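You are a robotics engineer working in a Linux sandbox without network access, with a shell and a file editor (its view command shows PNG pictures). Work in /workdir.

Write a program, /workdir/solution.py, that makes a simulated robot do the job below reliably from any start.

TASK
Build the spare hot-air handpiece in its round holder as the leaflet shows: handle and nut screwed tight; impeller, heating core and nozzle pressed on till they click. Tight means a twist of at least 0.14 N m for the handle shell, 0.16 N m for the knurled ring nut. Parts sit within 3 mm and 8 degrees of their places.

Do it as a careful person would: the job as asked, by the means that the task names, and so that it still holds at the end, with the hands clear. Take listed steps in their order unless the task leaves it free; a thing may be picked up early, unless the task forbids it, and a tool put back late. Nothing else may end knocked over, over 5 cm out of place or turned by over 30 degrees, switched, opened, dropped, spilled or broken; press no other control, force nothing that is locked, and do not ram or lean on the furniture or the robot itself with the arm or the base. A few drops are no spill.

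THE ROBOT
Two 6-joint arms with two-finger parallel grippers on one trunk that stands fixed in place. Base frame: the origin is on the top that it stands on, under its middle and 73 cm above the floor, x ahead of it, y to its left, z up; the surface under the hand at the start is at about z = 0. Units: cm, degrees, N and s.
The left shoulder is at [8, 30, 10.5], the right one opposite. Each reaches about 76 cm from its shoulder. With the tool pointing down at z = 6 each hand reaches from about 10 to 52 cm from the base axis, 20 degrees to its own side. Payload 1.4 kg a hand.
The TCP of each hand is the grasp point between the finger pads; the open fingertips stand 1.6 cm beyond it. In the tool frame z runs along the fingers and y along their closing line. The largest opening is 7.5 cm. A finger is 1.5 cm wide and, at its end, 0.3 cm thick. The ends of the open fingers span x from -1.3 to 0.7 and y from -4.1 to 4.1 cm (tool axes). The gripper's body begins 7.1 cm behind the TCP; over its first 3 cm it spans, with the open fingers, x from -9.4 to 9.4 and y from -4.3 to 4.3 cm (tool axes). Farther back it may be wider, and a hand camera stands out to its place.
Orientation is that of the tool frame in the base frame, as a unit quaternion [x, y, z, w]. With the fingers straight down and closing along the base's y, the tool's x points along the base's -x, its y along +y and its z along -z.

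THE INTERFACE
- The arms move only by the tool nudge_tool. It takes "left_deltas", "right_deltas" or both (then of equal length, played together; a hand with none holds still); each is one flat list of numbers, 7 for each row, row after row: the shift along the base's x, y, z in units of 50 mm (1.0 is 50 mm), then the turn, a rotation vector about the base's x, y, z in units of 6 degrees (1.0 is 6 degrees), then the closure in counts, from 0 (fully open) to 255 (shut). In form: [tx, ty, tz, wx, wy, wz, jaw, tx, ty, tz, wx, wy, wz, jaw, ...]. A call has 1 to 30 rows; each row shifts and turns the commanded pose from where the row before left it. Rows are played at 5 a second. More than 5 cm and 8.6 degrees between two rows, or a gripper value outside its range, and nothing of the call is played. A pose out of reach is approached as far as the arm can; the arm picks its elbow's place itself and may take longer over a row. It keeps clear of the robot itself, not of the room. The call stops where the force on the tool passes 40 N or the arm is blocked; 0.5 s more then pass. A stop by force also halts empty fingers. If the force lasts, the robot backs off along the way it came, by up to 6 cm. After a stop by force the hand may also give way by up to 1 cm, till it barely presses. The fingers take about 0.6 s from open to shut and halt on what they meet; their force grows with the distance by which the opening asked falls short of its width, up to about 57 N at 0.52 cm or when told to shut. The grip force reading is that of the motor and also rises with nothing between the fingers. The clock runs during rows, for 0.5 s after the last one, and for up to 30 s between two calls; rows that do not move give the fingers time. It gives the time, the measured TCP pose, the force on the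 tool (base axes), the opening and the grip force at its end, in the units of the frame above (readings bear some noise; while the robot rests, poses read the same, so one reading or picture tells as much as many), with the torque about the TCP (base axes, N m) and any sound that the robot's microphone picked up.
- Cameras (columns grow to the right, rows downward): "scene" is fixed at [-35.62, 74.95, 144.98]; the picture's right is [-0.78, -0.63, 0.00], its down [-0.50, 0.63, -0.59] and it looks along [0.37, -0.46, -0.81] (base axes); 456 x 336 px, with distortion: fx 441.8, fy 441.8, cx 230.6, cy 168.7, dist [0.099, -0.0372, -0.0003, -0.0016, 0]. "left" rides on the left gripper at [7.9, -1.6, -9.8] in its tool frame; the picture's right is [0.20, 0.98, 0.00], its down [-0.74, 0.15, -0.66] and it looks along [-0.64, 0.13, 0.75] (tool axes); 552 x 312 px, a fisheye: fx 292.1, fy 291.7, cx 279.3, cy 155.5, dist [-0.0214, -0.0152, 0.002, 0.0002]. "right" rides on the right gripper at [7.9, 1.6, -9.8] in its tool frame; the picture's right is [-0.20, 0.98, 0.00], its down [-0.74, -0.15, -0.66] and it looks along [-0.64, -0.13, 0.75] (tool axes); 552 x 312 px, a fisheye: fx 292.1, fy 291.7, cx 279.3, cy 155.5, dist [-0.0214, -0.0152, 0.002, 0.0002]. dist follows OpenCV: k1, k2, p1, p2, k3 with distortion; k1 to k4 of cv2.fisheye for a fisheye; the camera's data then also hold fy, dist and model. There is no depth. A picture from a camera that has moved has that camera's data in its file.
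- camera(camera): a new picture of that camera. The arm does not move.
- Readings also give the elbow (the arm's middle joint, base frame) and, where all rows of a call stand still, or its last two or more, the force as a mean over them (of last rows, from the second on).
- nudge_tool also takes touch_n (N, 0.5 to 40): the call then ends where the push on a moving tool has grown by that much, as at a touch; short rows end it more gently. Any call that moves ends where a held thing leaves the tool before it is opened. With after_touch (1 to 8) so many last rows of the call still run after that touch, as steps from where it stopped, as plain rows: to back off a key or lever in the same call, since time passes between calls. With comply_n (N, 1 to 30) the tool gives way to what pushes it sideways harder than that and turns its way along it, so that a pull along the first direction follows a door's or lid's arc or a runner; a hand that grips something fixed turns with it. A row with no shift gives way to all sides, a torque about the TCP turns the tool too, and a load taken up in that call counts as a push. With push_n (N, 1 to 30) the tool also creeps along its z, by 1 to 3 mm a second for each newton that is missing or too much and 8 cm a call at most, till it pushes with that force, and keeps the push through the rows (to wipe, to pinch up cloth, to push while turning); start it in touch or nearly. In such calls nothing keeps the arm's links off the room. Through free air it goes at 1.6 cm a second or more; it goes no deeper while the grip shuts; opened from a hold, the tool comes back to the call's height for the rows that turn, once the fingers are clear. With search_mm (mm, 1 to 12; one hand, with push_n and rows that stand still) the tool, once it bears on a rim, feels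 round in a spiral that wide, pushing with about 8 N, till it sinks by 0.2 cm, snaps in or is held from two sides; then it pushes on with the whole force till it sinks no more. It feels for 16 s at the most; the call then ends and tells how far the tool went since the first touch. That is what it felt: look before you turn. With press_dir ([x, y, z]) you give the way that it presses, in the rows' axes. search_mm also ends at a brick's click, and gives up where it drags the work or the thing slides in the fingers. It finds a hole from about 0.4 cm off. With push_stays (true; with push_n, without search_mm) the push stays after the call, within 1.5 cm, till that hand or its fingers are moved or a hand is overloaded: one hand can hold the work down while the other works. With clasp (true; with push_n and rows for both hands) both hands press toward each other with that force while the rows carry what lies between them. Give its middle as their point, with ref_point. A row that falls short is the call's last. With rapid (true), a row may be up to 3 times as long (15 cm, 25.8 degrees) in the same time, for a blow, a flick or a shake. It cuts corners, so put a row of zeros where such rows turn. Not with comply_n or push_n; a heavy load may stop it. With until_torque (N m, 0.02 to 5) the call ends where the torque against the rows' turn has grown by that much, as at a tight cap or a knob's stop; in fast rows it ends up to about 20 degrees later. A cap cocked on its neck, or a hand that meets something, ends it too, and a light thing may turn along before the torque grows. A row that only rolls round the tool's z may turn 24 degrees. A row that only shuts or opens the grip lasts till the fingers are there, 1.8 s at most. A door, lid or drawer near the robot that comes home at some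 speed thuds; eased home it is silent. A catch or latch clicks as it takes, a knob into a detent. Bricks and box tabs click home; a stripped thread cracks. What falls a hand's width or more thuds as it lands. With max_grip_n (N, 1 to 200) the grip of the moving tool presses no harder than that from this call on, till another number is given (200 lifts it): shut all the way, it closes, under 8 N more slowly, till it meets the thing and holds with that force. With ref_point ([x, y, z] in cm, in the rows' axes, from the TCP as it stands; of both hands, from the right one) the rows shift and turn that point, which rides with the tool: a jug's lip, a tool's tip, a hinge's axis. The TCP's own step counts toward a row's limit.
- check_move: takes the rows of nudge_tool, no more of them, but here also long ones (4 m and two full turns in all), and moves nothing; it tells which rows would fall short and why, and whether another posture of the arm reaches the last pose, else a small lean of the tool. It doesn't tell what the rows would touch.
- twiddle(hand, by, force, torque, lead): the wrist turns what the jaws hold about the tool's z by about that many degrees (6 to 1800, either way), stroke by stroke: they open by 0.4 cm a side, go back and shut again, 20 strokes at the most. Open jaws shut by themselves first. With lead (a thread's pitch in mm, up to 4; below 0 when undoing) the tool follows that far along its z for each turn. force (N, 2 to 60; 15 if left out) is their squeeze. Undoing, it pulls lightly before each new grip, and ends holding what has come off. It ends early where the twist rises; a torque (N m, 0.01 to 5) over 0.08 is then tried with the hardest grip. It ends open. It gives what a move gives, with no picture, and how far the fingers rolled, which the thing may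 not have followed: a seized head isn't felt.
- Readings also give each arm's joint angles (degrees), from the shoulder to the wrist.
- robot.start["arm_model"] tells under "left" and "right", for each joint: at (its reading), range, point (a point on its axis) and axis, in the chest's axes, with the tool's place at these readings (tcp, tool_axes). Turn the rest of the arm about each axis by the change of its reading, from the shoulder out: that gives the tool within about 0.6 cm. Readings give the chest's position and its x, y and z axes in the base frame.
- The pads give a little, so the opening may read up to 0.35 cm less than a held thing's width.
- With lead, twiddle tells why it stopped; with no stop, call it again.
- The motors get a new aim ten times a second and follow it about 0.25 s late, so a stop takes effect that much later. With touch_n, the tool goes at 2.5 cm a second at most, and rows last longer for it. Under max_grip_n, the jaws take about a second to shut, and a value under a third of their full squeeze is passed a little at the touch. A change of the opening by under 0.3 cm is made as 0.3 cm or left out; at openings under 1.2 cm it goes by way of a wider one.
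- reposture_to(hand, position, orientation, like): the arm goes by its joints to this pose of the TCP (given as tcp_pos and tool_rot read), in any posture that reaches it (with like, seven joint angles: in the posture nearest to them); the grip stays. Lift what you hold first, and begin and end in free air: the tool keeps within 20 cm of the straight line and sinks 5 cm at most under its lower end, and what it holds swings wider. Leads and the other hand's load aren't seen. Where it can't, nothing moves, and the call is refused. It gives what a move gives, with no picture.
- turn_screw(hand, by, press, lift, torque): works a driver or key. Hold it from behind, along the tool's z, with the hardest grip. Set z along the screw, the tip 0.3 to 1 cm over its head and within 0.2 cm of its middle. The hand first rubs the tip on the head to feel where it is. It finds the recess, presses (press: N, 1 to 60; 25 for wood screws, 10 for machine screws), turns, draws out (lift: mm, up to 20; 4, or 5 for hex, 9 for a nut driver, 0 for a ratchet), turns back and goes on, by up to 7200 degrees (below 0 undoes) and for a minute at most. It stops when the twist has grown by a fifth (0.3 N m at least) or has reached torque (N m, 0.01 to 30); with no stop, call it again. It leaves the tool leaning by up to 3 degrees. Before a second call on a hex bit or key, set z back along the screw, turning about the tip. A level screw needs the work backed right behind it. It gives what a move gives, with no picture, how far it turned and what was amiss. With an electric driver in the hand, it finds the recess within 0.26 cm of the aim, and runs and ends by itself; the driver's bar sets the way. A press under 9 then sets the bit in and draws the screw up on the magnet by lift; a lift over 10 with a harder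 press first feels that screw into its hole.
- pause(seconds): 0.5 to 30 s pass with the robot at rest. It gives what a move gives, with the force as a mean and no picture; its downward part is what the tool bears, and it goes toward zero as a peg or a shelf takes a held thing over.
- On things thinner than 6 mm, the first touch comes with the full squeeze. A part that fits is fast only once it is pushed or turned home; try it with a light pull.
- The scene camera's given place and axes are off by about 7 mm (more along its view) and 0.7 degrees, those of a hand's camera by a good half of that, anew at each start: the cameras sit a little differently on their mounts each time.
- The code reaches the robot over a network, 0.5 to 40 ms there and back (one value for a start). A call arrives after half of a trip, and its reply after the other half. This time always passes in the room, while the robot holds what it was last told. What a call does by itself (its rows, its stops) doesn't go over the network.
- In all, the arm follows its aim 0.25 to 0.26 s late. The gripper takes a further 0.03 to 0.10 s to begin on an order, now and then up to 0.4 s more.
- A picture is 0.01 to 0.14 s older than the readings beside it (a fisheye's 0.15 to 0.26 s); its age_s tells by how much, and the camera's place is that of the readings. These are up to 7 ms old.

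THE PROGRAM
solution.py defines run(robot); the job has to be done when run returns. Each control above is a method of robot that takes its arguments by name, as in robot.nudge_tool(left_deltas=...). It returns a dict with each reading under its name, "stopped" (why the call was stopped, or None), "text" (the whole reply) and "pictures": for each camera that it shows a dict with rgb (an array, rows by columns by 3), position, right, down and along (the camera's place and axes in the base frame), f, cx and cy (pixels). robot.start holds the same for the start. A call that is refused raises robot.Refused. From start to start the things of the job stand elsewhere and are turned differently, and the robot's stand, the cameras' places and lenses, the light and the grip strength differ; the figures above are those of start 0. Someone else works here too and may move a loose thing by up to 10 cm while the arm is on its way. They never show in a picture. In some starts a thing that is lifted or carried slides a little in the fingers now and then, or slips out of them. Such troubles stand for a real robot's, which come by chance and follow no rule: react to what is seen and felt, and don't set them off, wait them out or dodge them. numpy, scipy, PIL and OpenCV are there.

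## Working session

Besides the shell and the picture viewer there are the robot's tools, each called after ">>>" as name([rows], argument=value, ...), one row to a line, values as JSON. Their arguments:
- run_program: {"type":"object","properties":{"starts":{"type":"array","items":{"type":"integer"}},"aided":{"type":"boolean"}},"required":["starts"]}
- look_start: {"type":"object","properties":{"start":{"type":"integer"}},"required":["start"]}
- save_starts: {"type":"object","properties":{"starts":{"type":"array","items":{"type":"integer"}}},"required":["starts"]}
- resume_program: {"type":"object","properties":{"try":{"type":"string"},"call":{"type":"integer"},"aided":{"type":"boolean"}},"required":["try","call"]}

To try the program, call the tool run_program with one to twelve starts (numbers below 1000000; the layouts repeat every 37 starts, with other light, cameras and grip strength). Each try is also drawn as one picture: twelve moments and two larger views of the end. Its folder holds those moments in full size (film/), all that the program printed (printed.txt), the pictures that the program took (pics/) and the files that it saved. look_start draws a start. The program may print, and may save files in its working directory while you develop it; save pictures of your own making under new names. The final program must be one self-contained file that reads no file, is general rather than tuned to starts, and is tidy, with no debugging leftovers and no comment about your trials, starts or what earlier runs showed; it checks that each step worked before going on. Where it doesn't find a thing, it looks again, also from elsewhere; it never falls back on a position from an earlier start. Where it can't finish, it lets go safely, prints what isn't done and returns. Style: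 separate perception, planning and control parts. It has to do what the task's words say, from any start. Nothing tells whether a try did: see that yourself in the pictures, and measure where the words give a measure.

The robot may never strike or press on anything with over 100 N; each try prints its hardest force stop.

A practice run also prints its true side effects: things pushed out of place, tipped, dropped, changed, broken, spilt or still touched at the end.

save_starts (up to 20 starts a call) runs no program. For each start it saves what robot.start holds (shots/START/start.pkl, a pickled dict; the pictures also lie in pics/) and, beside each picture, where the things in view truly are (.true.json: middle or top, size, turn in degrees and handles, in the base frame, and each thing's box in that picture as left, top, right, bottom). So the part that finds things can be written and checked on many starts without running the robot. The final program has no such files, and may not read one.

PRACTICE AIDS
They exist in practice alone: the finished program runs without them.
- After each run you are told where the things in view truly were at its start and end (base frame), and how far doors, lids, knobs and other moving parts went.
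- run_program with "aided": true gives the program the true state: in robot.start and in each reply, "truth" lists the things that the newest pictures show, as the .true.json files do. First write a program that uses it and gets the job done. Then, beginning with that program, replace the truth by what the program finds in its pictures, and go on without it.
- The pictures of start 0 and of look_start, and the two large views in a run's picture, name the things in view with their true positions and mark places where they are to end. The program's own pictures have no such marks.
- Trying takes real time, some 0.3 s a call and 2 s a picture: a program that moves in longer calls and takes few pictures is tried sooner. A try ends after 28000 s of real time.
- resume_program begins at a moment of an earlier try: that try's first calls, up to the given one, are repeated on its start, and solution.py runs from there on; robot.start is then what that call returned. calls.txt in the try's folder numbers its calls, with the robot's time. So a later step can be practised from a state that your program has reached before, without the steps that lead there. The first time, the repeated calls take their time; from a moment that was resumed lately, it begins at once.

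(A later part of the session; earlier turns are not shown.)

View /workdir/view/a.png

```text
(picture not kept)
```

```bash
cd /workdir; cat src/b_perception.py
```

```text
# ======================================================================================================================
# Perception: pictures, the fit of outlines to their edges, and the arms' calibration
# ======================================================================================================================

class Calibration:
    """How an arm's true pose follows from its readings.

    The values: six joint offsets, a shift and a tilt of the base, the camera's seat, and four joints' sag per cm of lever.
    """

    USUAL = np.r_[np.zeros(10), -0.9 * DEG, np.zeros(6), np.array([0.005, 0.01, 0.035, 0.07]) * DEG]
    SPREAD = np.r_[np.full(6, 2.5 * DEG), np.full(3, 1.0), np.full(2, 0.7 * DEG), np.full(3, 0.3), np.full(3, 0.3 * DEG),
                   np.array([0.01, 0.015, 0.015, 0.04]) * DEG]
    HAND_MASS = np.array([-3.0, 0, -10])

    def __init__(self, chain, side):
        self.chain, self.side, self.values = chain, side, self.USUAL.copy()

    @property
    def footing(self):
        tilt = turn(np.r_[self.values[9:11], 0])
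        return make_pose(self.chain.base - tilt @ self.chain.base + self.values[6:9], tilt)

    @property
    def mount(self):
        return nudged(CAMERA_MOUNT[self.side], self.values[11:17])

    def offsets(self, q):
        return self.values[:6] + np.r_[0, self.values[17:], 0] * self.chain.levers(q, self.HAND_MASS)

    def frames(self, q):
        return self.footing @ self.chain.frames(q + self.offsets(q))

    def tool(self, q):
        return self.frames(q)[..., 6, :, :]

    def solve(self, pose):
        """The joint readings at which the tool truly has this pose."""
        q = self.chain.solve(inverse(self.footing) @ pose)
        return q - self.offsets(q - self.offsets(q))

    def jacobian(self, q, point):
        """The twist about a point that rides with the camera, for a change of each of the values."""
        frames = self.frames(q)
        axes = np.vstack([Chain.axes_of(frames), np.eye(3)[:2]])
        pivots = np.vstack([frames[:6, :3, 3], frames[[0, 0], :3, 3]])
        jacobian = np.zeros((6, len(self.values)))
        jacobian[:, [0, 1, 2, 3, 4, 5, 9, 10]] = np.vstack([np.cross(axes, point - pivots).T, axes.T])
        jacobian[:3, 6:9] = np.eye(3)
        jacobian[:3, 11:14] = jacobian[3:, 14:17] = frames[6, :3, :3]
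        jacobian[:, 17:] = jacobian[:, 1:5] * self.chain.levers(q, self.HAND_MASS)[1:5]
        return jacobian


class Body:
    """A thing with its estimated pose, the pose it is expected in, and how far off that may be."""

    def __init__(self, name, pose):
        self.name, self.shape, self.pose, self.doubt = name, SHAPES[name], pose, 0.1
        self.expect(0.1, 0.1 * DEG)

    @property
    def axis(self):
        return self.pose[:3, 2]

    @property
    def foot(self):
        return self.pose[:3, 3]

    @property
    def middle(self):
        return self.at(self.shape.height / 2)

    @property
    def bounds(self):
        extent = self.shape.span * np.sqrt(np.maximum(1 - self.axis ** 2, 0)) + self.shape.height / 2 * np.abs(self.axis)
        return self.middle - extent, self.middle + extent

    def at(self, height):
        return self.foot + self.axis * height

    def expect(self, shift, tilt, spin=1e-3, axes=np.eye(3), pivot=None, parent=None):
        """Sets the prior: spreads of the pivot's shift and of the tilt along these axes, and of the spin.

        With a parent (another body, or the picture of the hand that holds it) the expected pose rides with that.
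        """
        self.parent, self.expected = parent, self.pose if parent is None else inverse(parent.pose) @ self.pose
        lever = np.zeros(3) if pivot is None else pivot - self.foot
        rows = np.zeros((7, 6))
        rows[:3] = np.hstack([axes.T, np.cross(lever, axes.T)]) / np.reshape(shift, (-1, 1))
        rows[3:6, 3:] = axes.T @ (np.eye(3) - np.outer(self.axis, self.axis)) / np.reshape(tilt, (-1, 1))
        rows[6, 3:] = self.axis / spin
        self.stiffness = rows.T @ rows
        return self

    def add_prior(self, normal):
        terms, expected = [(self, np.eye(6))], self.expected
        if self.parent is not None:
            expected, carried = self.parent.pose @ expected, np.eye(6)
            carried[:3, 3:] = np.cross(self.foot - self.parent.pose[:3, 3], np.eye(3))
            terms.append((self.parent, -carried))
        normal.add(terms, twist_between(self.pose, expected), self.stiffness)

    def distance(self, points):
        return self.shape.distance(to_local(self.pose, points))


class Picture:
    """A hand camera's picture, with the arm's readings at that moment, and the other arm's (calibration, joints, opening)."""

    PLAY = np.r_[np.full(3, 0.05), np.full(3, 0.12 * DEG)]

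    def __init__(self, data, calibration, gap, slack, other_arm):
        self.calibration, self.gap, self.other_arm = calibration, gap, other_arm
        self.rgb = data["rgb"]
        self.smooth = cv2.GaussianBlur(self.rgb.astype(np.float32), (0, 0), 0.6)
        self.focal, self.centre = np.array([data["f"], data["fy"]]), np.array([data["cx"], data["cy"]])
        self.lens = np.r_[np.array(data["dist"])[::-1], 1]
        axes = Rotation.from_matrix(np.array([data["right"], data["down"], data["along"]]).T).as_matrix()
        self.q = calibration.chain.solve(make_pose(data["position"], axes) @ inverse(CAMERA_MOUNT[calibration.side])) + slack
        self.play = np.zeros(6)
        self.refresh()

    def refresh(self):
        self.pose = nudged(self.calibration.tool(self.q) @ self.calibration.mount, self.play)
        self.tool = self.pose @ inverse(self.calibration.mount)
        self.eye = self.pose[:3, 3]

    def edges(self):
        return edge_field(self.smooth, 1.2)

    def project(self, points, camera=None):
        p = to_local(self.pose if camera is None else camera, points)
        off_axis = np.hypot(p[..., 0], p[..., 1]) + 1e-9
        angle = np.minimum(np.arctan2(off_axis, p[..., 2]), 1.4)
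        return p[..., :2] * (angle * np.polyval(self.lens, angle * angle) / off_axis)[..., None] * self.focal + self.centre

    def rays(self, pixels):
        p = (pixels - self.centre) / self.focal
        bent = np.linalg.norm(p, axis=-1, keepdims=True) + 1e-9
        angle = bent
        for _ in range(6):
            angle = bent / np.polyval(self.lens, angle * angle)
        return np.concatenate([p / bent * np.sin(angle), np.cos(angle)], -1) @ self.pose[:3, :3].T

    def on_level(self, pixels, height):
        """Where the rays through these pixels meet a level plane."""
        rays = self.rays(pixels)
        return self.eye + rays * (height - self.eye[2]) / np.minimum(rays[..., 2:], -1e-3)

    def contains(self, pixels, border=3):
        size = np.array(self.rgb.shape[1::-1])
        inside = ((pixels > border) & (pixels < size - 1 - border)).all(-1)
        return inside & (np.linalg.norm(pixels - self.centre, axis=-1) < 1.0 * self.focal[0])

    def hidden_by_arms(self, points):
        calibration, q, gap = self.other_arm
        frames = calibration.frames(q)
        links = np.vstack([link_spheres(frames), link_spheres(self.calibration.frames(self.q))]) - self.eye
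        along = np.clip(unit(points - self.eye) @ links.T, 0, np.linalg.norm(points - self.eye, axis=1, keepdims=True) - 3)
        hidden = ((links ** 2).sum(1) - 2 * along * (unit(points - self.eye) @ links.T) + along ** 2 < 3.0 ** 2).any(1)
        hidden |= hand_hides(frames[6], gap, self.eye, points, 0.15, calibration.side)
        return hidden | hand_hides(self.tool, self.gap, self.eye, points, 0.08)

    def clear(self):
        """Per pixel, 1 where the picture shows the room and 0 where it shows the robot or the lens's rim."""
        pixels = np.dstack(np.meshgrid(*[np.arange(1.5, size, 4) for size in self.rgb.shape[1::-1]]))
        hidden = self.hidden_by_arms(self.eye + 45 * self.rays(pixels.reshape(-1, 2))).reshape(pixels.shape[:2])
        clear = cv2.erode((self.contains(pixels, 2) & ~hidden).astype(np.float32), np.ones((2, 2)))
        return cv2.resize(clear, self.rgb.shape[1::-1])

    def sample(self, pixels, image=None):
        grid = np.atleast_3d(pixels if pixels.ndim == 3 else pixels[None]).astype(np.float32)
        values = cv2.remap(self.smooth if image is None else image, grid, None, cv2.INTER_LINEAR,
                           borderMode=cv2.BORDER_REPLICATE)
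        return values if pixels.ndim == 3 else values[0]

    def edge_profile(self, pixels, normals, reach):
        """Steps along the normals and the contrast across them there; contrast along them counts against it."""
        steps = np.arange(-reach - 0.5, reach + 0.75, 0.5)
        along = normals[:, ::-1] * (-1, 1)
        left, middle, right = (self.sample((pixels + k * along)[:, None] + steps[:, None] * normals[:, None])
                               for k in (-1, 0, 1))
        mean = (left + middle + right) / 3
        across = np.linalg.norm(mean[:, 2:] - mean[:, :-2], axis=2)
        lengthwise = np.linalg.norm(left - right, axis=2)[:, 1:-1] / 2
        scale = np.sqrt(mean[:, 1:-1].mean(2) + 25) / 2.2
        return steps[1:-1], across, np.maximum(across - lengthwise, 0) / scale

    def match(self, pixels, normals, width):
        """For each outline point, the distance to the likeliest edge along its normal, and that edge's worth (0 to 1)."""
        steps, across, contrast = self.edge_profile(pixels, normals, max(np.ceil(2 * width), 2))
        peak = (across[:, 1:-1] >= across[:, :-2]) & (across[:, 1:-1] > across[:, 2:])
        score = peak * (contrast / (contrast + 1.5))[:, 1:-1] * np.exp(-0.5 * (steps[1:-1] / width) ** 2)
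        i, k = np.arange(len(pixels)), score.argmax(1) + 1
        a, b, c = across[i, k - 1], across[i, k], across[i, k + 1]
        distance = steps[k] + 0.5 * np.clip(0.5 * (a - c) / np.minimum(a - 2 * b + c, -1e-6), -0.5, 0.5)
        return distance, (score.max(1) > 0.01) * contrast[i, k] ** 2 / (contrast[i, k] ** 2 + 1)


def hand_hides(tool, gap, eye, points, margin, whole_side=None):
    """Whether a hand stands between the eye and the points; with a side, its wrist and camera count too."""
    pieces = [(hull, tool @ frame, grow) for frame in finger_frames(gap)
              for hull, grow in ((FINGER_TIP, margin), (FINGER_ROOT, margin + 0.08))] + [(HAND_BODY, tool, margin + 0.2)]
    if whole_side:
        pieces += [(hull, tool, margin) for hull in (HAND_WRIST, CAMERA_STALK, CAMERA_HEAD[whole_side])]
    hidden = np.zeros(len(points), bool)
    for hull, pose, grow in pieces:
        hidden |= hull.hides(to_local(pose, eye), to_local(pose, points), grow)
    return hidden


class Outline:
    """The points of a body's outline that a picture should show."""

    def __init__(self, picture, body, others=()):
        self.picture, self.body = picture, body
        distance = np.linalg.norm(body.middle - picture.eye)
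        reach = body.shape.reach / distance
        self.points = self.tangents = np.zeros((0, 3))
        self.count = self.possible = 0
        if not picture.contains(picture.project(body.middle), -reach * 330) and reach < 0.3:
            if angle_between(body.middle - picture.eye, picture.pose[:3, 2]) > 1.0 + reach:
                return
        local, tangents = body.shape.outline(to_local(body.pose, picture.eye), max(0.2, distance / 75))
        points = to_world(body.pose, local)
        seen = picture.contains(picture.project(points))
        seen[seen] = ~picture.hidden_by_arms(points[seen])
        for other in others:
            span = reach + other.shape.reach / np.linalg.norm(other.middle - picture.eye)
            if other is not body and seen.any() and angle_between(other.middle - picture.eye, body.middle - picture.eye) < span:
                seen[seen] = ~other.shape.hides(to_local(other.pose, picture.eye), to_local(other.pose, points[seen]))
        self.points, self.tangents, self.count, self.possible = local[seen], tangents[seen], seen.sum(), len(seen)

    def place(self, pose=None):
        """The points in the base frame, their pixels, and the outline's normals in the picture."""
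        pose = self.body.pose if pose is None else pose
        points = to_world(pose, self.points)
        pixels = self.picture.project(points)
        along = unit(self.picture.project(to_world(pose, self.points + 0.01 * self.tangents)) - pixels)
        return points, pixels, along[..., ::-1] * (-1, 1)

    def fit(self, poses=None, shifts=0.0):
        """How well the outline lies on edges, summed over its points, for many poses or many shifts in the picture."""
        _, pixels, normals = self.place(poses)
        return (self.picture.sample(pixels + shifts, self.picture.edges) * double_angle(normals)).sum((1, 2))

    def support(self):
        """The share of the outline that lies on edges."""
        distance, worth = self.picture.match(*self.place()[1:], 1.0)
        return float(np.mean(worth * np.exp(-(distance / 1.2) ** 2)))


def outlines_of(pictures, bodies, others=()):
    found = (Outline(picture, body, list(bodies) + list(others)) for picture in pictures for body in bodies)
    return [outline for outline in found if outline.count >= 8]


def slopes(picture, points, pixels, normals, camera=None):
    """How far each outline point moves along its normal (pixels) for a shift of one cm along each axis."""
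    return np.stack([((picture.project(points + 1e-3 * e, camera) - pixels) * normals).sum(1) for e in np.eye(3)], 1) * 1e3


def finger_outline(gap, eye):
    """Points and tangents, in tool axes, on the edges of the fingers that stand out against the background."""
    points, tangents = [], []
    for frame in finger_frames(gap):
        inward = -to_local(frame, eye)[1]
        kinds = ["outer"] + ["far"] * bool(inward > 0.6) + ["near"] * bool(inward < -0.3)
        for a, b in (np.array(edge) for kind in kinds for edge in FINGER_EDGES[kind]):
            share = np.linspace(0.1, 0.85, int(np.linalg.norm(b - a) * 3) + 1)[:, None]
            points.append(to_world(frame, a + share * (b - a)))
            tangents.append(np.tile(frame[:3, :3] @ unit(b - a), (len(share), 1)))
    return np.vstack(points), np.vstack(tangents)


class Normal:
    """The normal equations of one least-squares step, over blocks of unknowns that belong to objects."""

    def __init__(self, blocks):
        self.slots, size = {}, 0
        for owner, length in blocks:
            self.slots[id(owner)], size = np.arange(size, size + length), size + length
        self.matrix, self.vector = np.zeros((size, size)), np.zeros(size)

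    def add(self, terms, residual, weight, doubt=None):
        """Adds equations; doubt is how the residuals may all be off together, by one unknown of unit spread."""
        terms = [(self.slots[id(owner)], jacobian) for owner, jacobian in terms if id(owner) in self.slots]
        if terms:
            slots, jacobian = np.concatenate([t[0] for t in terms]), np.hstack([t[1] for t in terms])
            weighted = jacobian.T @ weight if weight.ndim == 2 else jacobian.T * weight
            if doubt is not None:
                weighted = weighted - np.outer(weighted @ doubt, weight * doubt) / (1 + weight @ doubt ** 2)
            self.matrix[np.ix_(slots, slots)] += weighted @ jacobian
            self.vector[slots] += weighted @ residual

    def solve(self):
        step = np.linalg.solve(self.matrix, self.vector)
        return lambda owner: step[self.slots[id(owner)]]

    def covariance(self, owner):
        slots = self.slots[id(owner)]
        return np.linalg.inv(self.matrix)[np.ix_(slots, slots)]


def edge_weight(distance, worth, width):
    """The weight of an edge point; neighbours along an outline share much of their error."""
    return worth / (1 + (distance / (0.6 * width)) ** 2) / (0.7 * width) ** 2


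SIZE_DOUBT = 0.015


def adjust(pictures, free, fixed=(), widths=(3, 2, 1.5, 1, 1), calibrate=False, play=1.0, others=()):
    """Moves the free bodies, the cameras within their play and, if asked, the calibrations until outlines lie on edges."""
    calibrations = list({id(p.calibration): p.calibration for p in pictures}.values()) if calibrate else []
    bodies, normal, outlines = list(free) + list(fixed), None, []
    for n, width in enumerate(widths):
        if n % 2 == 0:
            outlines = outlines_of(pictures, bodies, others)
        normal = Normal([(c, len(c.values)) for c in calibrations] + [(x, 6) for x in list(free) + list(pictures) * (play > 0)])
        for outline in outlines:
            picture, body = outline.picture, outline.body
            points, pixels, normals = outline.place()
            distance, worth = picture.match(pixels, normals, width)
            slope = slopes(picture, points, pixels, normals)
            by_camera = -np.hstack([slope, np.cross(points - picture.eye, slope)])
            terms = [(body, np.hstack([slope, np.cross(points - body.foot, slope)])), (picture, by_camera)]
            if calibrate:
                terms.append((picture.calibration, by_camera @ picture.calibration.jacobian(picture.q, picture.eye)))
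            normal.add(terms, distance, edge_weight(distance, worth, width), SIZE_DOUBT * slope @ (body.middle - picture.eye))
        for picture in pictures if calibrate else ():
            add_finger_edges(normal, picture, min(width, 2), 3 / len(pictures))
        apply_step(normal, pictures, free, calibrations, play)
    return normal


def register(picture, bodies, others=(), reach=7):
    """Turns the camera, by up to so many pixels, to where the bodies' outlines lie best on edges."""
    shifts = box_corners(*[np.arange(-reach, reach + 0.5, 0.7)] * 2, [0])[:, :2]
    outlines = outlines_of([picture], bodies, others)
    if outlines:
        fit = sum(outline.fit(shifts=shifts[:, None]) for outline in outlines) / sum(outline.count for outline in outlines)
        across, down = shifts[(fit - 0.06 * (shifts ** 2).sum(1) / reach ** 2).argmax()] / picture.focal
        picture.play = picture.play + np.r_[0, 0, 0, picture.pose[:3, :3] @ (down, -across, 0)]
        picture.refresh()


def best_pose(pictures, body, poses, penalty=0.0, others=()):
    """Moves the body to the one of these poses in which its outline lies best on edges."""
    outlines = outlines_of(pictures, [body], others)
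    if outlines:
        fit = np.mean([outline.fit(poses) / outline.count for outline in outlines], 0)
        body.pose = poses[(fit - penalty).argmax()]


def find_in_hand(pictures, part, tool, others):
    """Finds a held part where it may have slid or turned between the pads."""
    for reach, stride in ((1.2, 0.2), (0.2, 0.05)):
        pivot = part.at(to_local(part.pose, to_world(tool, 0.8 * EZ))[0, 2])
        lever = np.linalg.norm(pivot - part.middle) + part.shape.reach
        along, across, swung = box_corners(*[np.arange(-r, r + stride / 2, stride)
                                             for r in (reach, min(reach, 0.6), stride * round(reach * lever / stride / 3))]).T
        moves = make_pose(pivot + along[:, None] * part.axis + across[:, None] * np.cross(tool[:3, 1], part.axis),
                          turn(swung[:, None] / lever * tool[:3, 1])) @ make_pose(-pivot)
        best_pose(pictures, part, moves @ part.pose, 0.05 * np.sqrt(along ** 2 + across ** 2 + (swung / 2) ** 2), others)


def add_finger_edges(normal, picture, width, share):
    mount = picture.calibration.mount
    points, tangents = finger_outline(picture.gap, mount[:3, 3])
    pixels = picture.project(points, mount)
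    normals = unit(picture.project(points + 0.01 * tangents, mount) - pixels)[:, ::-1] * (-1, 1)
    distance, worth = picture.match(pixels, normals, width)
    slope = slopes(picture, points, pixels, normals, mount)
    jacobian = np.zeros((len(points), len(picture.calibration.values)))
    jacobian[:, 11:17] = -np.hstack([slope, np.cross(points - mount[:3, 3], slope)])
    normal.add([(picture.calibration, jacobian)], distance, share * edge_weight(distance, worth, width))


def apply_step(normal, pictures, free, calibrations, play):
    """Adds the priors to the normal equations, solves them and moves everything by the result."""
    for calibration in calibrations:
        normal.add([(calibration, np.eye(len(calibration.values)))], calibration.USUAL - calibration.values,
                   calibration.SPREAD ** -2.0)
    for picture in pictures if play else ():
        normal.add([(picture, np.eye(6))], -picture.play, (play * Picture.PLAY) ** -2.0)
    for body in free:
        body.add_prior(normal)
    step = normal.solve()
    for calibration in calibrations:
        calibration.values = calibration.values + step(calibration)
    for picture in pictures:
        picture.play = picture.play + (step(picture) if play else 0)
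        picture.refresh()
    for body in free:
        body.pose = nudged(body.pose, step(body))


def find_camera_seat(pictures):
    """A first value for the camera's seat on the hand: where the fingers' edges lie in all of these pictures."""
    calibration = pictures[0].calibration
    field = np.mean([edge_field(picture.smooth, 1.5) for picture in pictures], 0)
    nominal = CAMERA_MOUNT[calibration.side]
    points, tangents = finger_outline(pictures[0].gap, nominal[:3, 3])
    best = np.zeros(3)
    for span in (0.9, 0.15):
        shifts = best + box_corners(*[np.linspace(-span, span, 19)] * 3)
        pixels = pictures[0].project(points - shifts[:, None], nominal)
        along = unit(pictures[0].project(points - shifts[:, None] + 0.01 * tangents, nominal) - pixels)
        best = shifts[(pictures[0].sample(pixels, field) * double_angle(along[..., ::-1] * (-1, 1))).sum((1, 2)).argmax()]
    calibration.values[11:14] = best
    for picture in pictures:
        picture.refresh()


def double_angle(normals):
    return np.stack([normals[..., 0] ** 2 - normals[..., 1] ** 2, 2 * normals[..., 0] * normals[..., 1]], -1)


def edge_field(image, blur):
    """Per pixel, the direction across the local edge as a doubled angle, with a length of 0 (flat) to 1 (a clear edge)."""
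    gx, gy = cv2.Sobel(image, -1, 1, 0) / 8, cv2.Sobel(image, -1, 0, 1) / 8
    xx, xy, yy = (gx * gx).sum(2), (gx * gy).sum(2), (gy * gy).sum(2)
    field = np.dstack([xx - yy, 2 * xy]) / (xx + yy + 0.25 * (image.mean(2) + 25))[..., None]
    return cv2.GaussianBlur(field, (0, 0), blur) if blur else field
```

```bash
cd /workdir/runs; cut -c1-200 031_start16/log.txt | grep -v "^    " | sed -n '/done damper/,$p' | head -30; echo; cut -c1-170 031_start0/log.txt | sed -n '/PLAN nut/,/done nut/p' | awk '/stroke/{printf "%s/%s ", $7,$NF; next} {print}' | sed 's/\]//g' | head -40
```

```text
192 t=249 w=451 done damper
192 t=249 w=452 PLAN impeller cost 4.6 right early 0.0 skew 0 from [13. 20.  1.] tool [-0.09  0.33 -0.94] -> [-0.17  0.3  -0.94] to [ 27. -12.   5.]
196 t=258 w=454 take impeller z 0.00 tilt 0.0/0 err [-9.2 -3.2  0. ] moved [-0.6  0.8  0.   0.   0.  -0. ] worth 0.59
   [call 197 t=260] {'touch_n': 10}  | right hand out of reach, approached as far as the arm can: row 3 (row 3: the arm would meet the robot's body; short by 1.3 cm and 0.0 degrees)
   [call 198 t=260] {}  | right hand out of reach, approached as far as the arm can: row 1 (row 1: the arm would meet the robot's body; short by 0.9 cm and 0.0 degrees)
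   [call 199 t=261] {}  | right hand out of reach, approached as far as the arm can: row 1 (row 1: the arm would meet the robot's body; short by 0.9 cm and 0.0 degrees)
   [call 200 t=262] {'touch_n': 10}  | right hand out of reach, approached as far as the arm can: row 1 (row 1: the arm would meet the robot's body; short by 0.4 cm and 0.0 degrees)
   [call 201 t=262] {}  | right hand out of reach, approached as far as the arm can: row 1 (row 1: the arm would meet the robot's body; short by 1.0 cm and 0.0 degrees)
201 t=262 w=456 SETBACK the right hand's fingers met something @ ['put_on', 'take', 'close_in']
212 t=281 w=465 found impeller z -0.02 tilt 0.0/0 err [-8.9 -5.  -0.2] [13.11 19.6   0.68]
212 t=281 w=465 PLAN impeller cost 4.6 right early 0.0 skew 0 from [13. 20.  1.] tool [-0.09  0.33 -0.94] -> [-0.17  0.3  -0.94] to [ 27. -12.   5.]
216 t=294 w=469 take impeller z -0.02 tilt 0.0/0 err [-8.7 -3.7 -0.2] moved [0.2 1.4 0.  0.  0.  0. ] worth 0.56
   [call 217 t=298] {'touch_n': 10}  | right hand out of reach, approached as far as the arm can: row 7 (row 7: the arm would meet the robot's body; short by 1.4 cm and 0.0 degrees)
   [call 218 t=299] {}  | right hand out of reach, approached as far as the arm can: row 1 (row 1: the arm would meet the robot's body; short by 1.0 cm and 0.0 degrees)
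   [call 219 t=299] {'touch_n': 10}  | right hand out of reach, approached as far as the arm can: row 1 (row 1: the arm would meet the robot's body; short by 0.4 cm and 0.0 degrees)
   [call 220 t=300] {}  | right hand out of reach, approached as far as the arm can: row 1 (row 1: the arm would meet the robot's body; short by 1.0 cm and 0.0 degrees)
220 t=300 w=470 SETBACK the right hand's fingers met something @ ['put_on', 'take', 'close_in']
END ['damper'] 3 t=304 w=472

1018 t=1106 w=1037 PLAN nut cost 0.7 right early 0.0 skew 0 from [ 37. -19.   1. tool [ 0.62  0.17 -0.77 -> [ 0.45  0.46 -0.77 to [33. -6. 15.
1022 t=1114 w=1040 take nut z 0.01 tilt 0.0/0 err [ 0.   2.9 -0.4 moved [ 0.9  0.4  0.  -0.   0.   0.  worth 0.45
1035 t=1127 w=1044 gripped 4.20 4.28 [-0.3 -0.7  0.5  0.1 -0.3 -0.1
1040 t=1135 w=1050 slid [-1.4 -0.1  0.1  0.1  0.2 -0.1
1040 t=1135 w=1050 measure nut z 25.13 tilt 0.9/1 err [-1.2  2.   0.8 | rel [0.9 1.5 sup [0.58 0.65 0.62 0.66 play [0.  0.4
1056 t=1146 w=1057 slid [-0.1  0.1  0.2 -0.1 -0.   0.1
1056 t=1146 w=1057 measure nut z 23.79 tilt 0.1/0 err [-1.9  2.4  0.4 | rel [0.4 0.  sup [0.59 0.78 0.59 0.66 play [0.1 0.3
1068 t=1159 w=1066    down 15.47 [ 0.03 -0.75 1.53 [-0.7  0.2  3.5
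1073 t=1162 w=1070 HEIGHT nut z 15.45 tilt 0.1/0 err [-2.1  2.6 -0.  | rel [0.1 0.3 sup [0.57 0.62 0.47 0.56 play [0.3 0.2 exp 15.45 worth 0.47
1073 t=1162 w=1071 STROKES 3.67 left 8 [ 0.77  0.01 -0.64
1077 t=1170 w=1073 take nut z 15.46 tilt 0.6/0 err [-1.3  2.8  0.1 moved [0. 0. 0. 0. 0. 0. worth 0.00
0.01/17.87 -0.05/17.70 -0.08/17.63 0.09/17.47 0.05/17.58 -0.04/17.53 0.06/17.40 -0.09/17.36 0.04/17.52 0.03/17.46 -0.05/17.46    [call 1172 t=1336 {} STOP | stopped in row 18 (left hand): the held thing left the tool; the commanded pose is now the measured one
-0.02/17.10    [call 1180 t=1350 {} STOP | stopped in row 12 (left hand): the held thing left the tool; the commanded pose is now the measured one
0.01/16.59 0.26/17.79 1190 t=1365 w=1194 SETBACK the nut does not come tight @ ['finish', 'screw'
1194 t=1367 w=1195 HEIGHT nut z 15.20 tilt 0.8/0 err [-1.2  2.5  2.5 | rel [-0.1 -0.1 sup [ 0.39  0.44 -1.   -1.   play [0.2 0.  exp 15.45 worth 0.33
1201 t=1384 w=1203 HEIGHT nut z 15.00 tilt 0.3/0 err [-2.5  2.3  0.5 | rel [-0.  -0.2 sup [0.51 0.76 0.51 0.62 0.46 0.73 play [0.4 0.4 0.4 exp 15.45 worth 0.47
1201 t=1384 w=1204 STROKES 3.81 left 8 [ 0.76 -0.   -0.65
1205 t=1393 w=1207 take nut z 14.97 tilt 1.7/0 err [-2.   2.7  0.2 moved [0. 0. 0. 0. 0. 0. worth 0.00
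-0.03/17.62    [call 1227 t=1421 {} STOP | stopped in row 10 (left hand): the held thing left the tool; the commanded pose is now the measured one
-0.01/16.43    [call 1235 t=1434 {} STOP | stopped in row 12 (left hand): the held thing left the tool; the commanded pose is now the measured one
-0.06/16.49    [call 1248 t=1450 {} STOP | stopped in row 11 (left hand): the held thing left the tool; the commanded pose is now the measured one
-0.01/16.28    [call 1255 t=1463 {} STOP | stopped in row 17 (left hand): the held thing left the tool; the commanded pose is now the measured one
-0.04/16.51 0.15/17.02 0.15/17.15 -0.11/17.06 -0.11/17.19    [call 1290 t=1529 {} STOP | stopped in row 12 (left hand): the held thing left the tool; the commanded pose is now the measured one
0.04/16.15 0.27/17.00    [call 1303 t=1556 {} STOP | stopped in row 18 (left hand): the held thing left the tool; the commanded pose is now the measured one
-0.05/16.20    [call 1312 t=1570 {} STOP | stopped in row 17 (left hand): the held thing left the tool; the commanded pose is now the measured one
0.08/16.49 -0.05/17.00 1322 t=1586 w=1341 SETBACK the nut does not come tight @ ['finish', 'screw'
1326 t=1589 w=1342 HEIGHT nut z 15.14 tilt 2.3/0 err [-1.4  4.5  1.8 | rel [-0.2  0.1 sup [ 0.37  0.43 -1.   -1.   play [0.4 0.  exp 15.45 worth 0.31
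1333 t=1605 w=1349 HEIGHT nut z 14.99 tilt 0.3/0 err [-2.3  2.8  0.4 | rel [0.1 0.2 sup [0.5  0.73 0.48 0.7  0.44 0.78 play [0.2 0.4 0.3 exp 15.45 worth 0.44
1333 t=1605 w=1350 STROKES 3.80 left 8 [ 0.77 -0.02 -0.64
1337 t=1614 w=1353 take nut z 14.97 tilt 2.0/0 err [-2.3  3.5  0.2 moved [0. 0. 0. 0. 0. 0. worth 0.00
-0.04/17.33 -0.1/17.19 -0.13/17.26 1365 t=1657 w=1377 HEIGHT nut z 14.81 tilt 0.6/0 err [-2.   2.7 -1.4 | rel [0.2 0.2 sup [0.36 0.73 0.39 0.81 play [0.3 0.3 exp 14.97 worth 0.34
1365 t=1657 w=1377 done nut
```

```bash
cd /workdir; sed -n 195,438p src/a_geometry.py
```

```text
def box_corners(x, y, z):
    return np.array(list(itertools.product(x, y, z)), float)


class Hull:
    """A convex piece of the hand: its faces hide things, points on its skin are checked for collisions."""

    def __init__(self, corners, spacing):
        self.corners = np.array(corners, float)
        hull = ConvexHull(self.corners)
        self.planes = np.unique(hull.equations.round(5), axis=0)
        skin = []
        for triangle in self.corners[hull.simplices]:
            n = int(np.ceil(np.linalg.norm(triangle - np.roll(triangle, 1, 0), axis=1).max() / (spacing / 2)))
            weights = np.array([(i, j, n - i - j) for i in range(n + 1) for j in range(n + 1 - i)]) / n
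            skin.extend(weights @ triangle)
        kept = self.corners
        for point in skin:
            if np.linalg.norm(kept - point, axis=1).min() > spacing * 0.8:
                kept = np.vstack([kept, point])
        self.skin = kept

    def hides(self, eye, points, margin):
        """Whether the straight lines from the eye to the points pass through the hull, grown by margin."""
        at_eye = self.planes[:, :3] @ eye + self.planes[:, 3] - margin
        rate = (points - eye) @ self.planes[:, :3].T
        cross = -at_eye / np.where(np.abs(rate) < 1e-9, 1e-9, rate)
        return np.where(rate < 0, cross, 0).max(1) < np.minimum(np.where(rate >= 0, cross, 1).min(1), 1)


# A finger in tool axes, with y counted outward from its pad.
FINGER_TIP = Hull([(0.58, 0, 1.58), (-0.67, 0, 1.55), (0.62, 0.24, 1.6), (-0.67, 0.24, 1.55), (0.58, 0.1, -1),
                   (0.6, 0.72, -1), (-2.85, 0.1, -1), (-2.85, 0.72, -1)], 0.5)
FINGER_ROOT = Hull([(0.58, 0.1, -1), (0.6, 0.72, -1), (-2.85, 0.1, -1), (-2.85, 0.72, -1), (0.7, 2.25, -4.9),
                    (-6.3, 2.25, -4.9), (0.7, 2.5, -7.2), (0.6, 0.3, -7.2), (-8.6, 0.3, -7.2), (-8.6, 2.5, -7.2)], 1.3)
FINGER_EDGES = {"outer": [((0.66, 0.21, 1.6), (0.6, 0.715, -1.0)), ((0.6, 0.715, -1.0), (0.68, 2.23, -4.9))],
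                "far": [((-0.67, -0.025, 1.51), (-5.17, 0.19, -3.7)), ((0.54, -0.03, 1.55), (-0.67, -0.025, 1.51))],
                "near": [((0.54, -0.03, 1.55), (0.515, 0.3, -5.3))]}
HAND_BODY = Hull(box_corners((-9.4, 0.9), (-4.6, 4.6), (-6.6, -10)), 2.0)
HAND_WRIST = Hull([(3.1 * np.cos(a) - 4.4, 3.1 * np.sin(a), z) for a in np.arange(8) * np.pi / 4 for z in (-9, -20)], 2.5)
CAMERA_HEAD = {side: Hull(box_corners((6.6, 9.8), (y - 1.9, y + 1.9), (-8.6, -12.6)), 1.8)
               for side, y in zip(SIDES, (-1.6, 1.6))}
CAMERA_STALK = Hull(box_corners((-2, 8), (-1, 1), (-10.6, -12.6)), 2.0)
CAMERA_MOUNT = {side: make_pose((7.865, -1.643 * s, -9.813), Rotation.from_matrix(
    [[0.203 * s, -0.7387, -0.6428], [0.9792, 0.1528 * s, 0.1336 * s], [-0.0005 * s, -0.6565, 0.7543]]).as_matrix())
    for side, s in zip(SIDES, (1, -1))}
OPEN_GAP = 7.5


def finger_frames(gap):
    """From a finger's own axes to the tool's; the second finger is the mirror image of the first."""
    return [make_pose((0, s * gap / 2, 0), np.diag([1, s, 1])) for s in (1, -1)]


class Block:
    """A box, given by the pose of its middle and its half sizes."""

    def __init__(self, pose, half):
        self.pose, self.half = pose, np.array(half, float)
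        self.bounds = pose[:3, 3] + np.outer((-1, 1), np.abs(pose[:3, :3]) @ self.half)

    def distance(self, points):
        beyond = np.abs(to_local(self.pose, points)) - self.half
        return np.linalg.norm(np.maximum(beyond, 0), axis=-1) + np.minimum(beyond.max(-1), 0)


class Shape:
    """A solid of revolution about z, from a profile of (radius, height) corners.

    A part that is not quite round has a block on it, and marks: further edges, as points and tangents.
    """

    CELL = 0.02

    def __init__(self, profile, block=None, marks=None):
        self.profile, self.block, self.marks = np.array(profile, float), block, marks
        self.radius, self.height = self.profile.max(0)
        self.span = self.radius if block is None else np.linalg.norm(np.abs(block.bounds[:, :2]).max(0))
        self.reach = np.hypot(self.span, self.height / 2)
        solid = np.zeros((int(self.height / self.CELL) + 12, int(self.radius / self.CELL) + 8), np.uint8)
        cv2.fillPoly(solid, [np.round((self.profile / self.CELL + (0, 5)) * 16).astype(np.int32)], 1, shift=4)
        self.solid = cv2.erode(solid, np.ones((3, 3), np.uint8), borderValue=1).astype(bool)
        deep = int((self.height - 0.45) / self.CELL) + 5
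        solid[:deep] = np.maximum.accumulate(solid[:deep, ::-1], 1)[:, ::-1]
        self.apart = cv2.distanceTransform(1 - solid, cv2.DIST_L2, 5) * self.CELL

    def distance(self, points):
        """How far points are from the part. Its hollows count as solid, except just inside the top."""
        cell = np.stack([points[..., 2] / self.CELL + 5, np.hypot(points[..., 0], points[..., 1]) / self.CELL], -1)
        inside = np.clip(cell, 0, np.array(self.apart.shape) - 1)
        index = np.round(inside).astype(int)
        distance = np.hypot(self.apart[index[..., 0], index[..., 1]], np.linalg.norm(cell - inside, axis=-1) * self.CELL)
        return distance if self.block is None else np.minimum(distance, self.block.distance(points))

    def skin(self):
        """Points on the outside, about a centimetre apart."""
        spokes = heading(np.arange(10) * np.pi / 5)
        heights = np.linspace(0, self.height, int(self.height / 1.3) + 2)
        points = [self.radius_at(h - 0.1, h + 0.1) * spokes + h * EZ for h in heights]
        if self.block is not None:
            points.append(to_world(self.block.pose, box_corners(*[(-1, 1)] * 3) * self.block.half))
        return np.vstack(points)

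    def bulk(self):
        """Points spread evenly through the solid."""
        heights, radii = ((np.argwhere(self.solid) - (5, 0)) * self.CELL).T
        picks = np.searchsorted(np.cumsum(radii) / radii.sum(), np.linspace(0.01, 0.99, 80))
        return radii[picks, None] * heading(np.arange(80) * 2.4) + heights[picks, None] * EZ

    def hides(self, eye, points):
        """Whether the solid lies between the eye and the points (all in its own frame)."""
        ray = unit(eye - points)
        a = (ray[:, :2] ** 2).sum(1) + 1e-9
        b = (points[:, :2] * ray[:, :2]).sum(1) / a
        root = np.sqrt(np.maximum(b * b - ((points[:, :2] ** 2).sum(1) - self.radius ** 2) / a, 0))
        ends = (np.array([0, self.height]) - points[:, 2:]) / (ray[:, 2:] + 1e-9)
        near = np.maximum(np.maximum(-b - root, ends.min(1)), 0.03)
        far = np.minimum(np.minimum(-b + root, ends.max(1)), np.linalg.norm(eye - points, axis=1))
        hidden = far > near
        steps = near[hidden, None] + (far - near)[hidden, None] * np.linspace(0, 1, 48) ** 1.3
        p = points[hidden, None] + steps[..., None] * ray[hidden, None]
        rows = np.clip(p[..., 2] / self.CELL + 5.5, 0, len(self.solid) - 1).astype(int)
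        columns = np.minimum(np.hypot(p[..., 0], p[..., 1]) / self.CELL + 0.5, self.solid.shape[1] - 1).astype(int)
        hidden[hidden] = self.solid[rows, columns].any(1)
        return hidden

    def outline(self, eye, step):
        """Points and tangents on the rims and side contours that the eye can see."""
        points, tangents = [], []
        for before, (r, h), after in zip(np.roll(self.profile, 1, 0), self.profile, np.roll(self.profile, -1, 0)):
            if r < 0.1:
                continue
            dr, dh = after - (r, h)
            if (r - before[0]) * dh - (h - before[1]) * dr > -1e-9 or dh > 0.3:
                count = max(8, int(2 * np.pi * r / step))
                spokes = heading(np.arange(count) * 2 * np.pi / count)
                points.append(r * spokes + h * EZ)
                tangents.append(spokes @ about(2, np.pi / 2).T)
            cosine = (r + dr / dh * (eye[2] - h)) / (np.hypot(eye[0], eye[1]) + 1e-9) if dh > 0.3 else 1
            if abs(cosine) < 1:
                count = max(2, int(dh / step))
                share = (np.arange(count)[:, None] + 0.5) / count
                for spoke in heading(azimuth(eye) + np.array([1, -1]) * np.arccos(cosine)):
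                    points.append((r + share * dr) * spoke + (h + share * dh) * EZ)
                    tangents.append(np.tile(unit(dr * spoke + dh * EZ), (count, 1)))
        if self.marks is not None:
            every = max(1, int(step / 0.2))
            points.append(self.marks[0][::every])
            tangents.append(self.marks[1][::every])
        points, tangents = np.vstack(points), np.vstack(tangents)
        seen = ~self.hides(eye, points)
        return points[seen], tangents[seen]

    def radius_at(self, low, high):
        """The largest radius between two heights."""
        rows = self.solid[max(int(low / self.CELL) + 5, 0):max(int(high / self.CELL) + 6, 1)]
        return (np.flatnonzero(rows.any(0)).max() + 1) * self.CELL if rows.any() else 0.0


def tube(outer, inner, height, chamfer=0.12):
    return [(inner + chamfer, 0), (outer, 0), (outer, height), (inner + chamfer, height), (inner, height - chamfer),
            (inner, chamfer)]


PLATE_HALF, PLATE_TOP, BOLT_OFFSET, BOLT_RADIUS = 5.2, 0.8, 4.2, 0.42
BOLTS = box_corners((-BOLT_OFFSET, BOLT_OFFSET), (-BOLT_OFFSET, BOLT_OFFSET), (PLATE_TOP + 0.03,))


def holder_marks():
    """The edges of the holder's plate and of its four bolt heads."""
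    along = np.arange(-4.2, 4.21, 0.2)[:, None]
    spokes, sides = heading(np.arange(15) * 2 * np.pi / 15), heading(np.arange(4) * np.pi / 2)
    quarter = about(2, np.pi / 2)
    points = [PLATE_HALF * s + along * (quarter @ s) + PLATE_TOP * EZ for s in sides]
    tangents = [np.tile(quarter @ s, (len(along), 1)) for s in sides]
    return (np.vstack(points + [bolt + BOLT_RADIUS * spokes for bolt in BOLTS]),
            np.vstack(tangents + [spokes @ quarter.T] * 4))


STUB_HEIGHT, STUB_RADIUS = 1.2, 0.52


def stub_marks():
    """The two sides of the drum's cable stub, as seen from above."""
    points = box_corners(np.arange(2.9, 4.2, 0.1), (-STUB_RADIUS, STUB_RADIUS), (STUB_HEIGHT,))
    return np.vstack([points[::2], points[1::2]]), np.tile(EX, (len(points), 1))


PROFILES = {
    "holder": [(2.7, 0.8), (3.38, 0.8), (3.38, 2.8), (2.9, 2.8), (2.7, 2.58)],
    "drum": [(0, 0), (2.64, 0), (2.64, 3.15), (2.44, 3.15), (2.44, 3.88), (2.36, 4.0), (2.24, 4.0), (2.2, 0.4),
             (1.55, 0.4), (1.55, 1.42), (1.37, 1.42), (1.22, 1.27), (1.22, 0.4), (0, 0.4)],
    "motor": [(0, 0), (1.19, 0), (1.19, 3.96), (0.42, 4.0), (0.2, 4.05), (0.19, 5.2), (0, 5.2)],
    "damper": [(1.37, 0), (1.95, 0), (2.1, 0.15), (2.1, 2.65), (1.95, 2.8), (1.37, 2.8), (1.22, 2.65), (1.22, 0.15)],
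    "impeller": [(0.2, 0), (1.95, 0), (1.95, 1.4), (1.47, 1.4), (1.47, 0.2), (0.5, 0.2), (0.5, 1.4), (0.2, 1.4)],
    "handle": [(2.55, 0), (2.82, 0), (2.83, 3.4), (2.1, 4.65), (1.7, 4.65), (1.7, 11.2), (1.63, 11.3), (1.63, 12.2),
               (0.3, 12.2), (0.3, 13.1), (0, 13.1), (0, 4), (2.5, 3)],
    "sleeve": tube(2.11, 1.72, 5.0),
    "trim": tube(2.2, 1.72, 1.2),
    "core": [(0.35, 0), (1.01, 0), (1.01, 1.0), (0.7, 1.0), (0.7, 6.3), (0.58, 6.4), (0, 6.4), (0, 1), (0.35, 1)],
    "mica": [(0.74, 0), (1.0, 0), (1.0, 5.0), (0.74, 5.0)],
    "barrel": [(1.06, 0), (1.62, 0), (1.62, 0.2), (1.28, 0.2), (1.28, 7.37), (1.06, 7.4)],
    "insulator": [(1.32, 0), (1.62, 0), (1.62, 0.8), (1.32, 0.8)],
    "nut": [(1.7, 0), (2.13, 0), (2.14, 2.42), (1.92, 2.7), (1.32, 2.7), (1.32, 2.2), (1.7, 2.2)],
    "guard": tube(1.68, 1.32, 3.2, 0.1),
    "nozzle": [(1.35, 0), (1.55, 0), (1.55, 1.35), (0.38, 2.6), (0.38, 3.7), (0, 3.7), (0, 2.2), (1.35, 1.2)],
}
EXTRAS = {"holder": (Block(make_pose((0, 0, PLATE_TOP / 2)), (PLATE_HALF, PLATE_HALF, PLATE_TOP / 2)), holder_marks()),
          "drum": (Block(make_pose((3.6, 0, STUB_HEIGHT)), (1.05, STUB_RADIUS, STUB_RADIUS)), stub_marks())}
SHAPES = {name: Shape(profile, *EXTRAS.get(name, ())) for name, profile in PROFILES.items()}


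def resting(name, tilt):
    """The pose of a part that touches the bench at this tilt (0 is upright), with its middle over the origin."""
    shape, rotation = SHAPES[name], about(1, tilt)
    lowest = (shape.profile @ (-abs(np.sin(tilt)), np.cos(tilt))).min(initial=0)
    return make_pose(-rotation[:, 2] * (shape.height / 2, 0, 0) - lowest * EZ, rotation)


def lying_tilt(name):
    """The tilt at which a part lies on its side: that of the longest flank of its hull."""
    profile = SHAPES[name].profile
    corners = profile[ConvexHull(profile).vertices]
    flanks = np.roll(corners, -1, 0) - corners
    return azimuth(flanks[flanks[:, 1].argmax()])


def lowest_point(name, pose):
    profile, downhill = SHAPES[name].profile, unit(-pose[2, :3] * (1, 1, 0))
    points = to_world(pose, profile[:, :1] * downhill + profile[:, 1:] * EZ)
    return points[points[:, 2].argmin()]


def settled(name, pose):
    """The pose that a part tips into when it is let go just above the bench."""
    tilt = angle_between(pose[:3, 2], EZ)
    tilt = 0 if tilt < 45 * DEG else np.pi if tilt > 150 * DEG else lying_tilt(name)
    pivot, axis = lowest_point(name, pose), np.sin(tilt) * heading(azimuth(pose[:3, 2])) + np.cos(tilt) * EZ
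    pose = make_pose(pivot, swing(pose[:3, 2], axis)) @ make_pose(-pivot) @ pose
    return shifted(pose, -lowest_point(name, pose)[2] * EZ)


LEAFLET_HALF, LEAFLET_LEAN, TRAY_HALF = np.array([4.0, 21, 14.85]), 27 * DEG, np.array([4.0, 5, 0.9])
```

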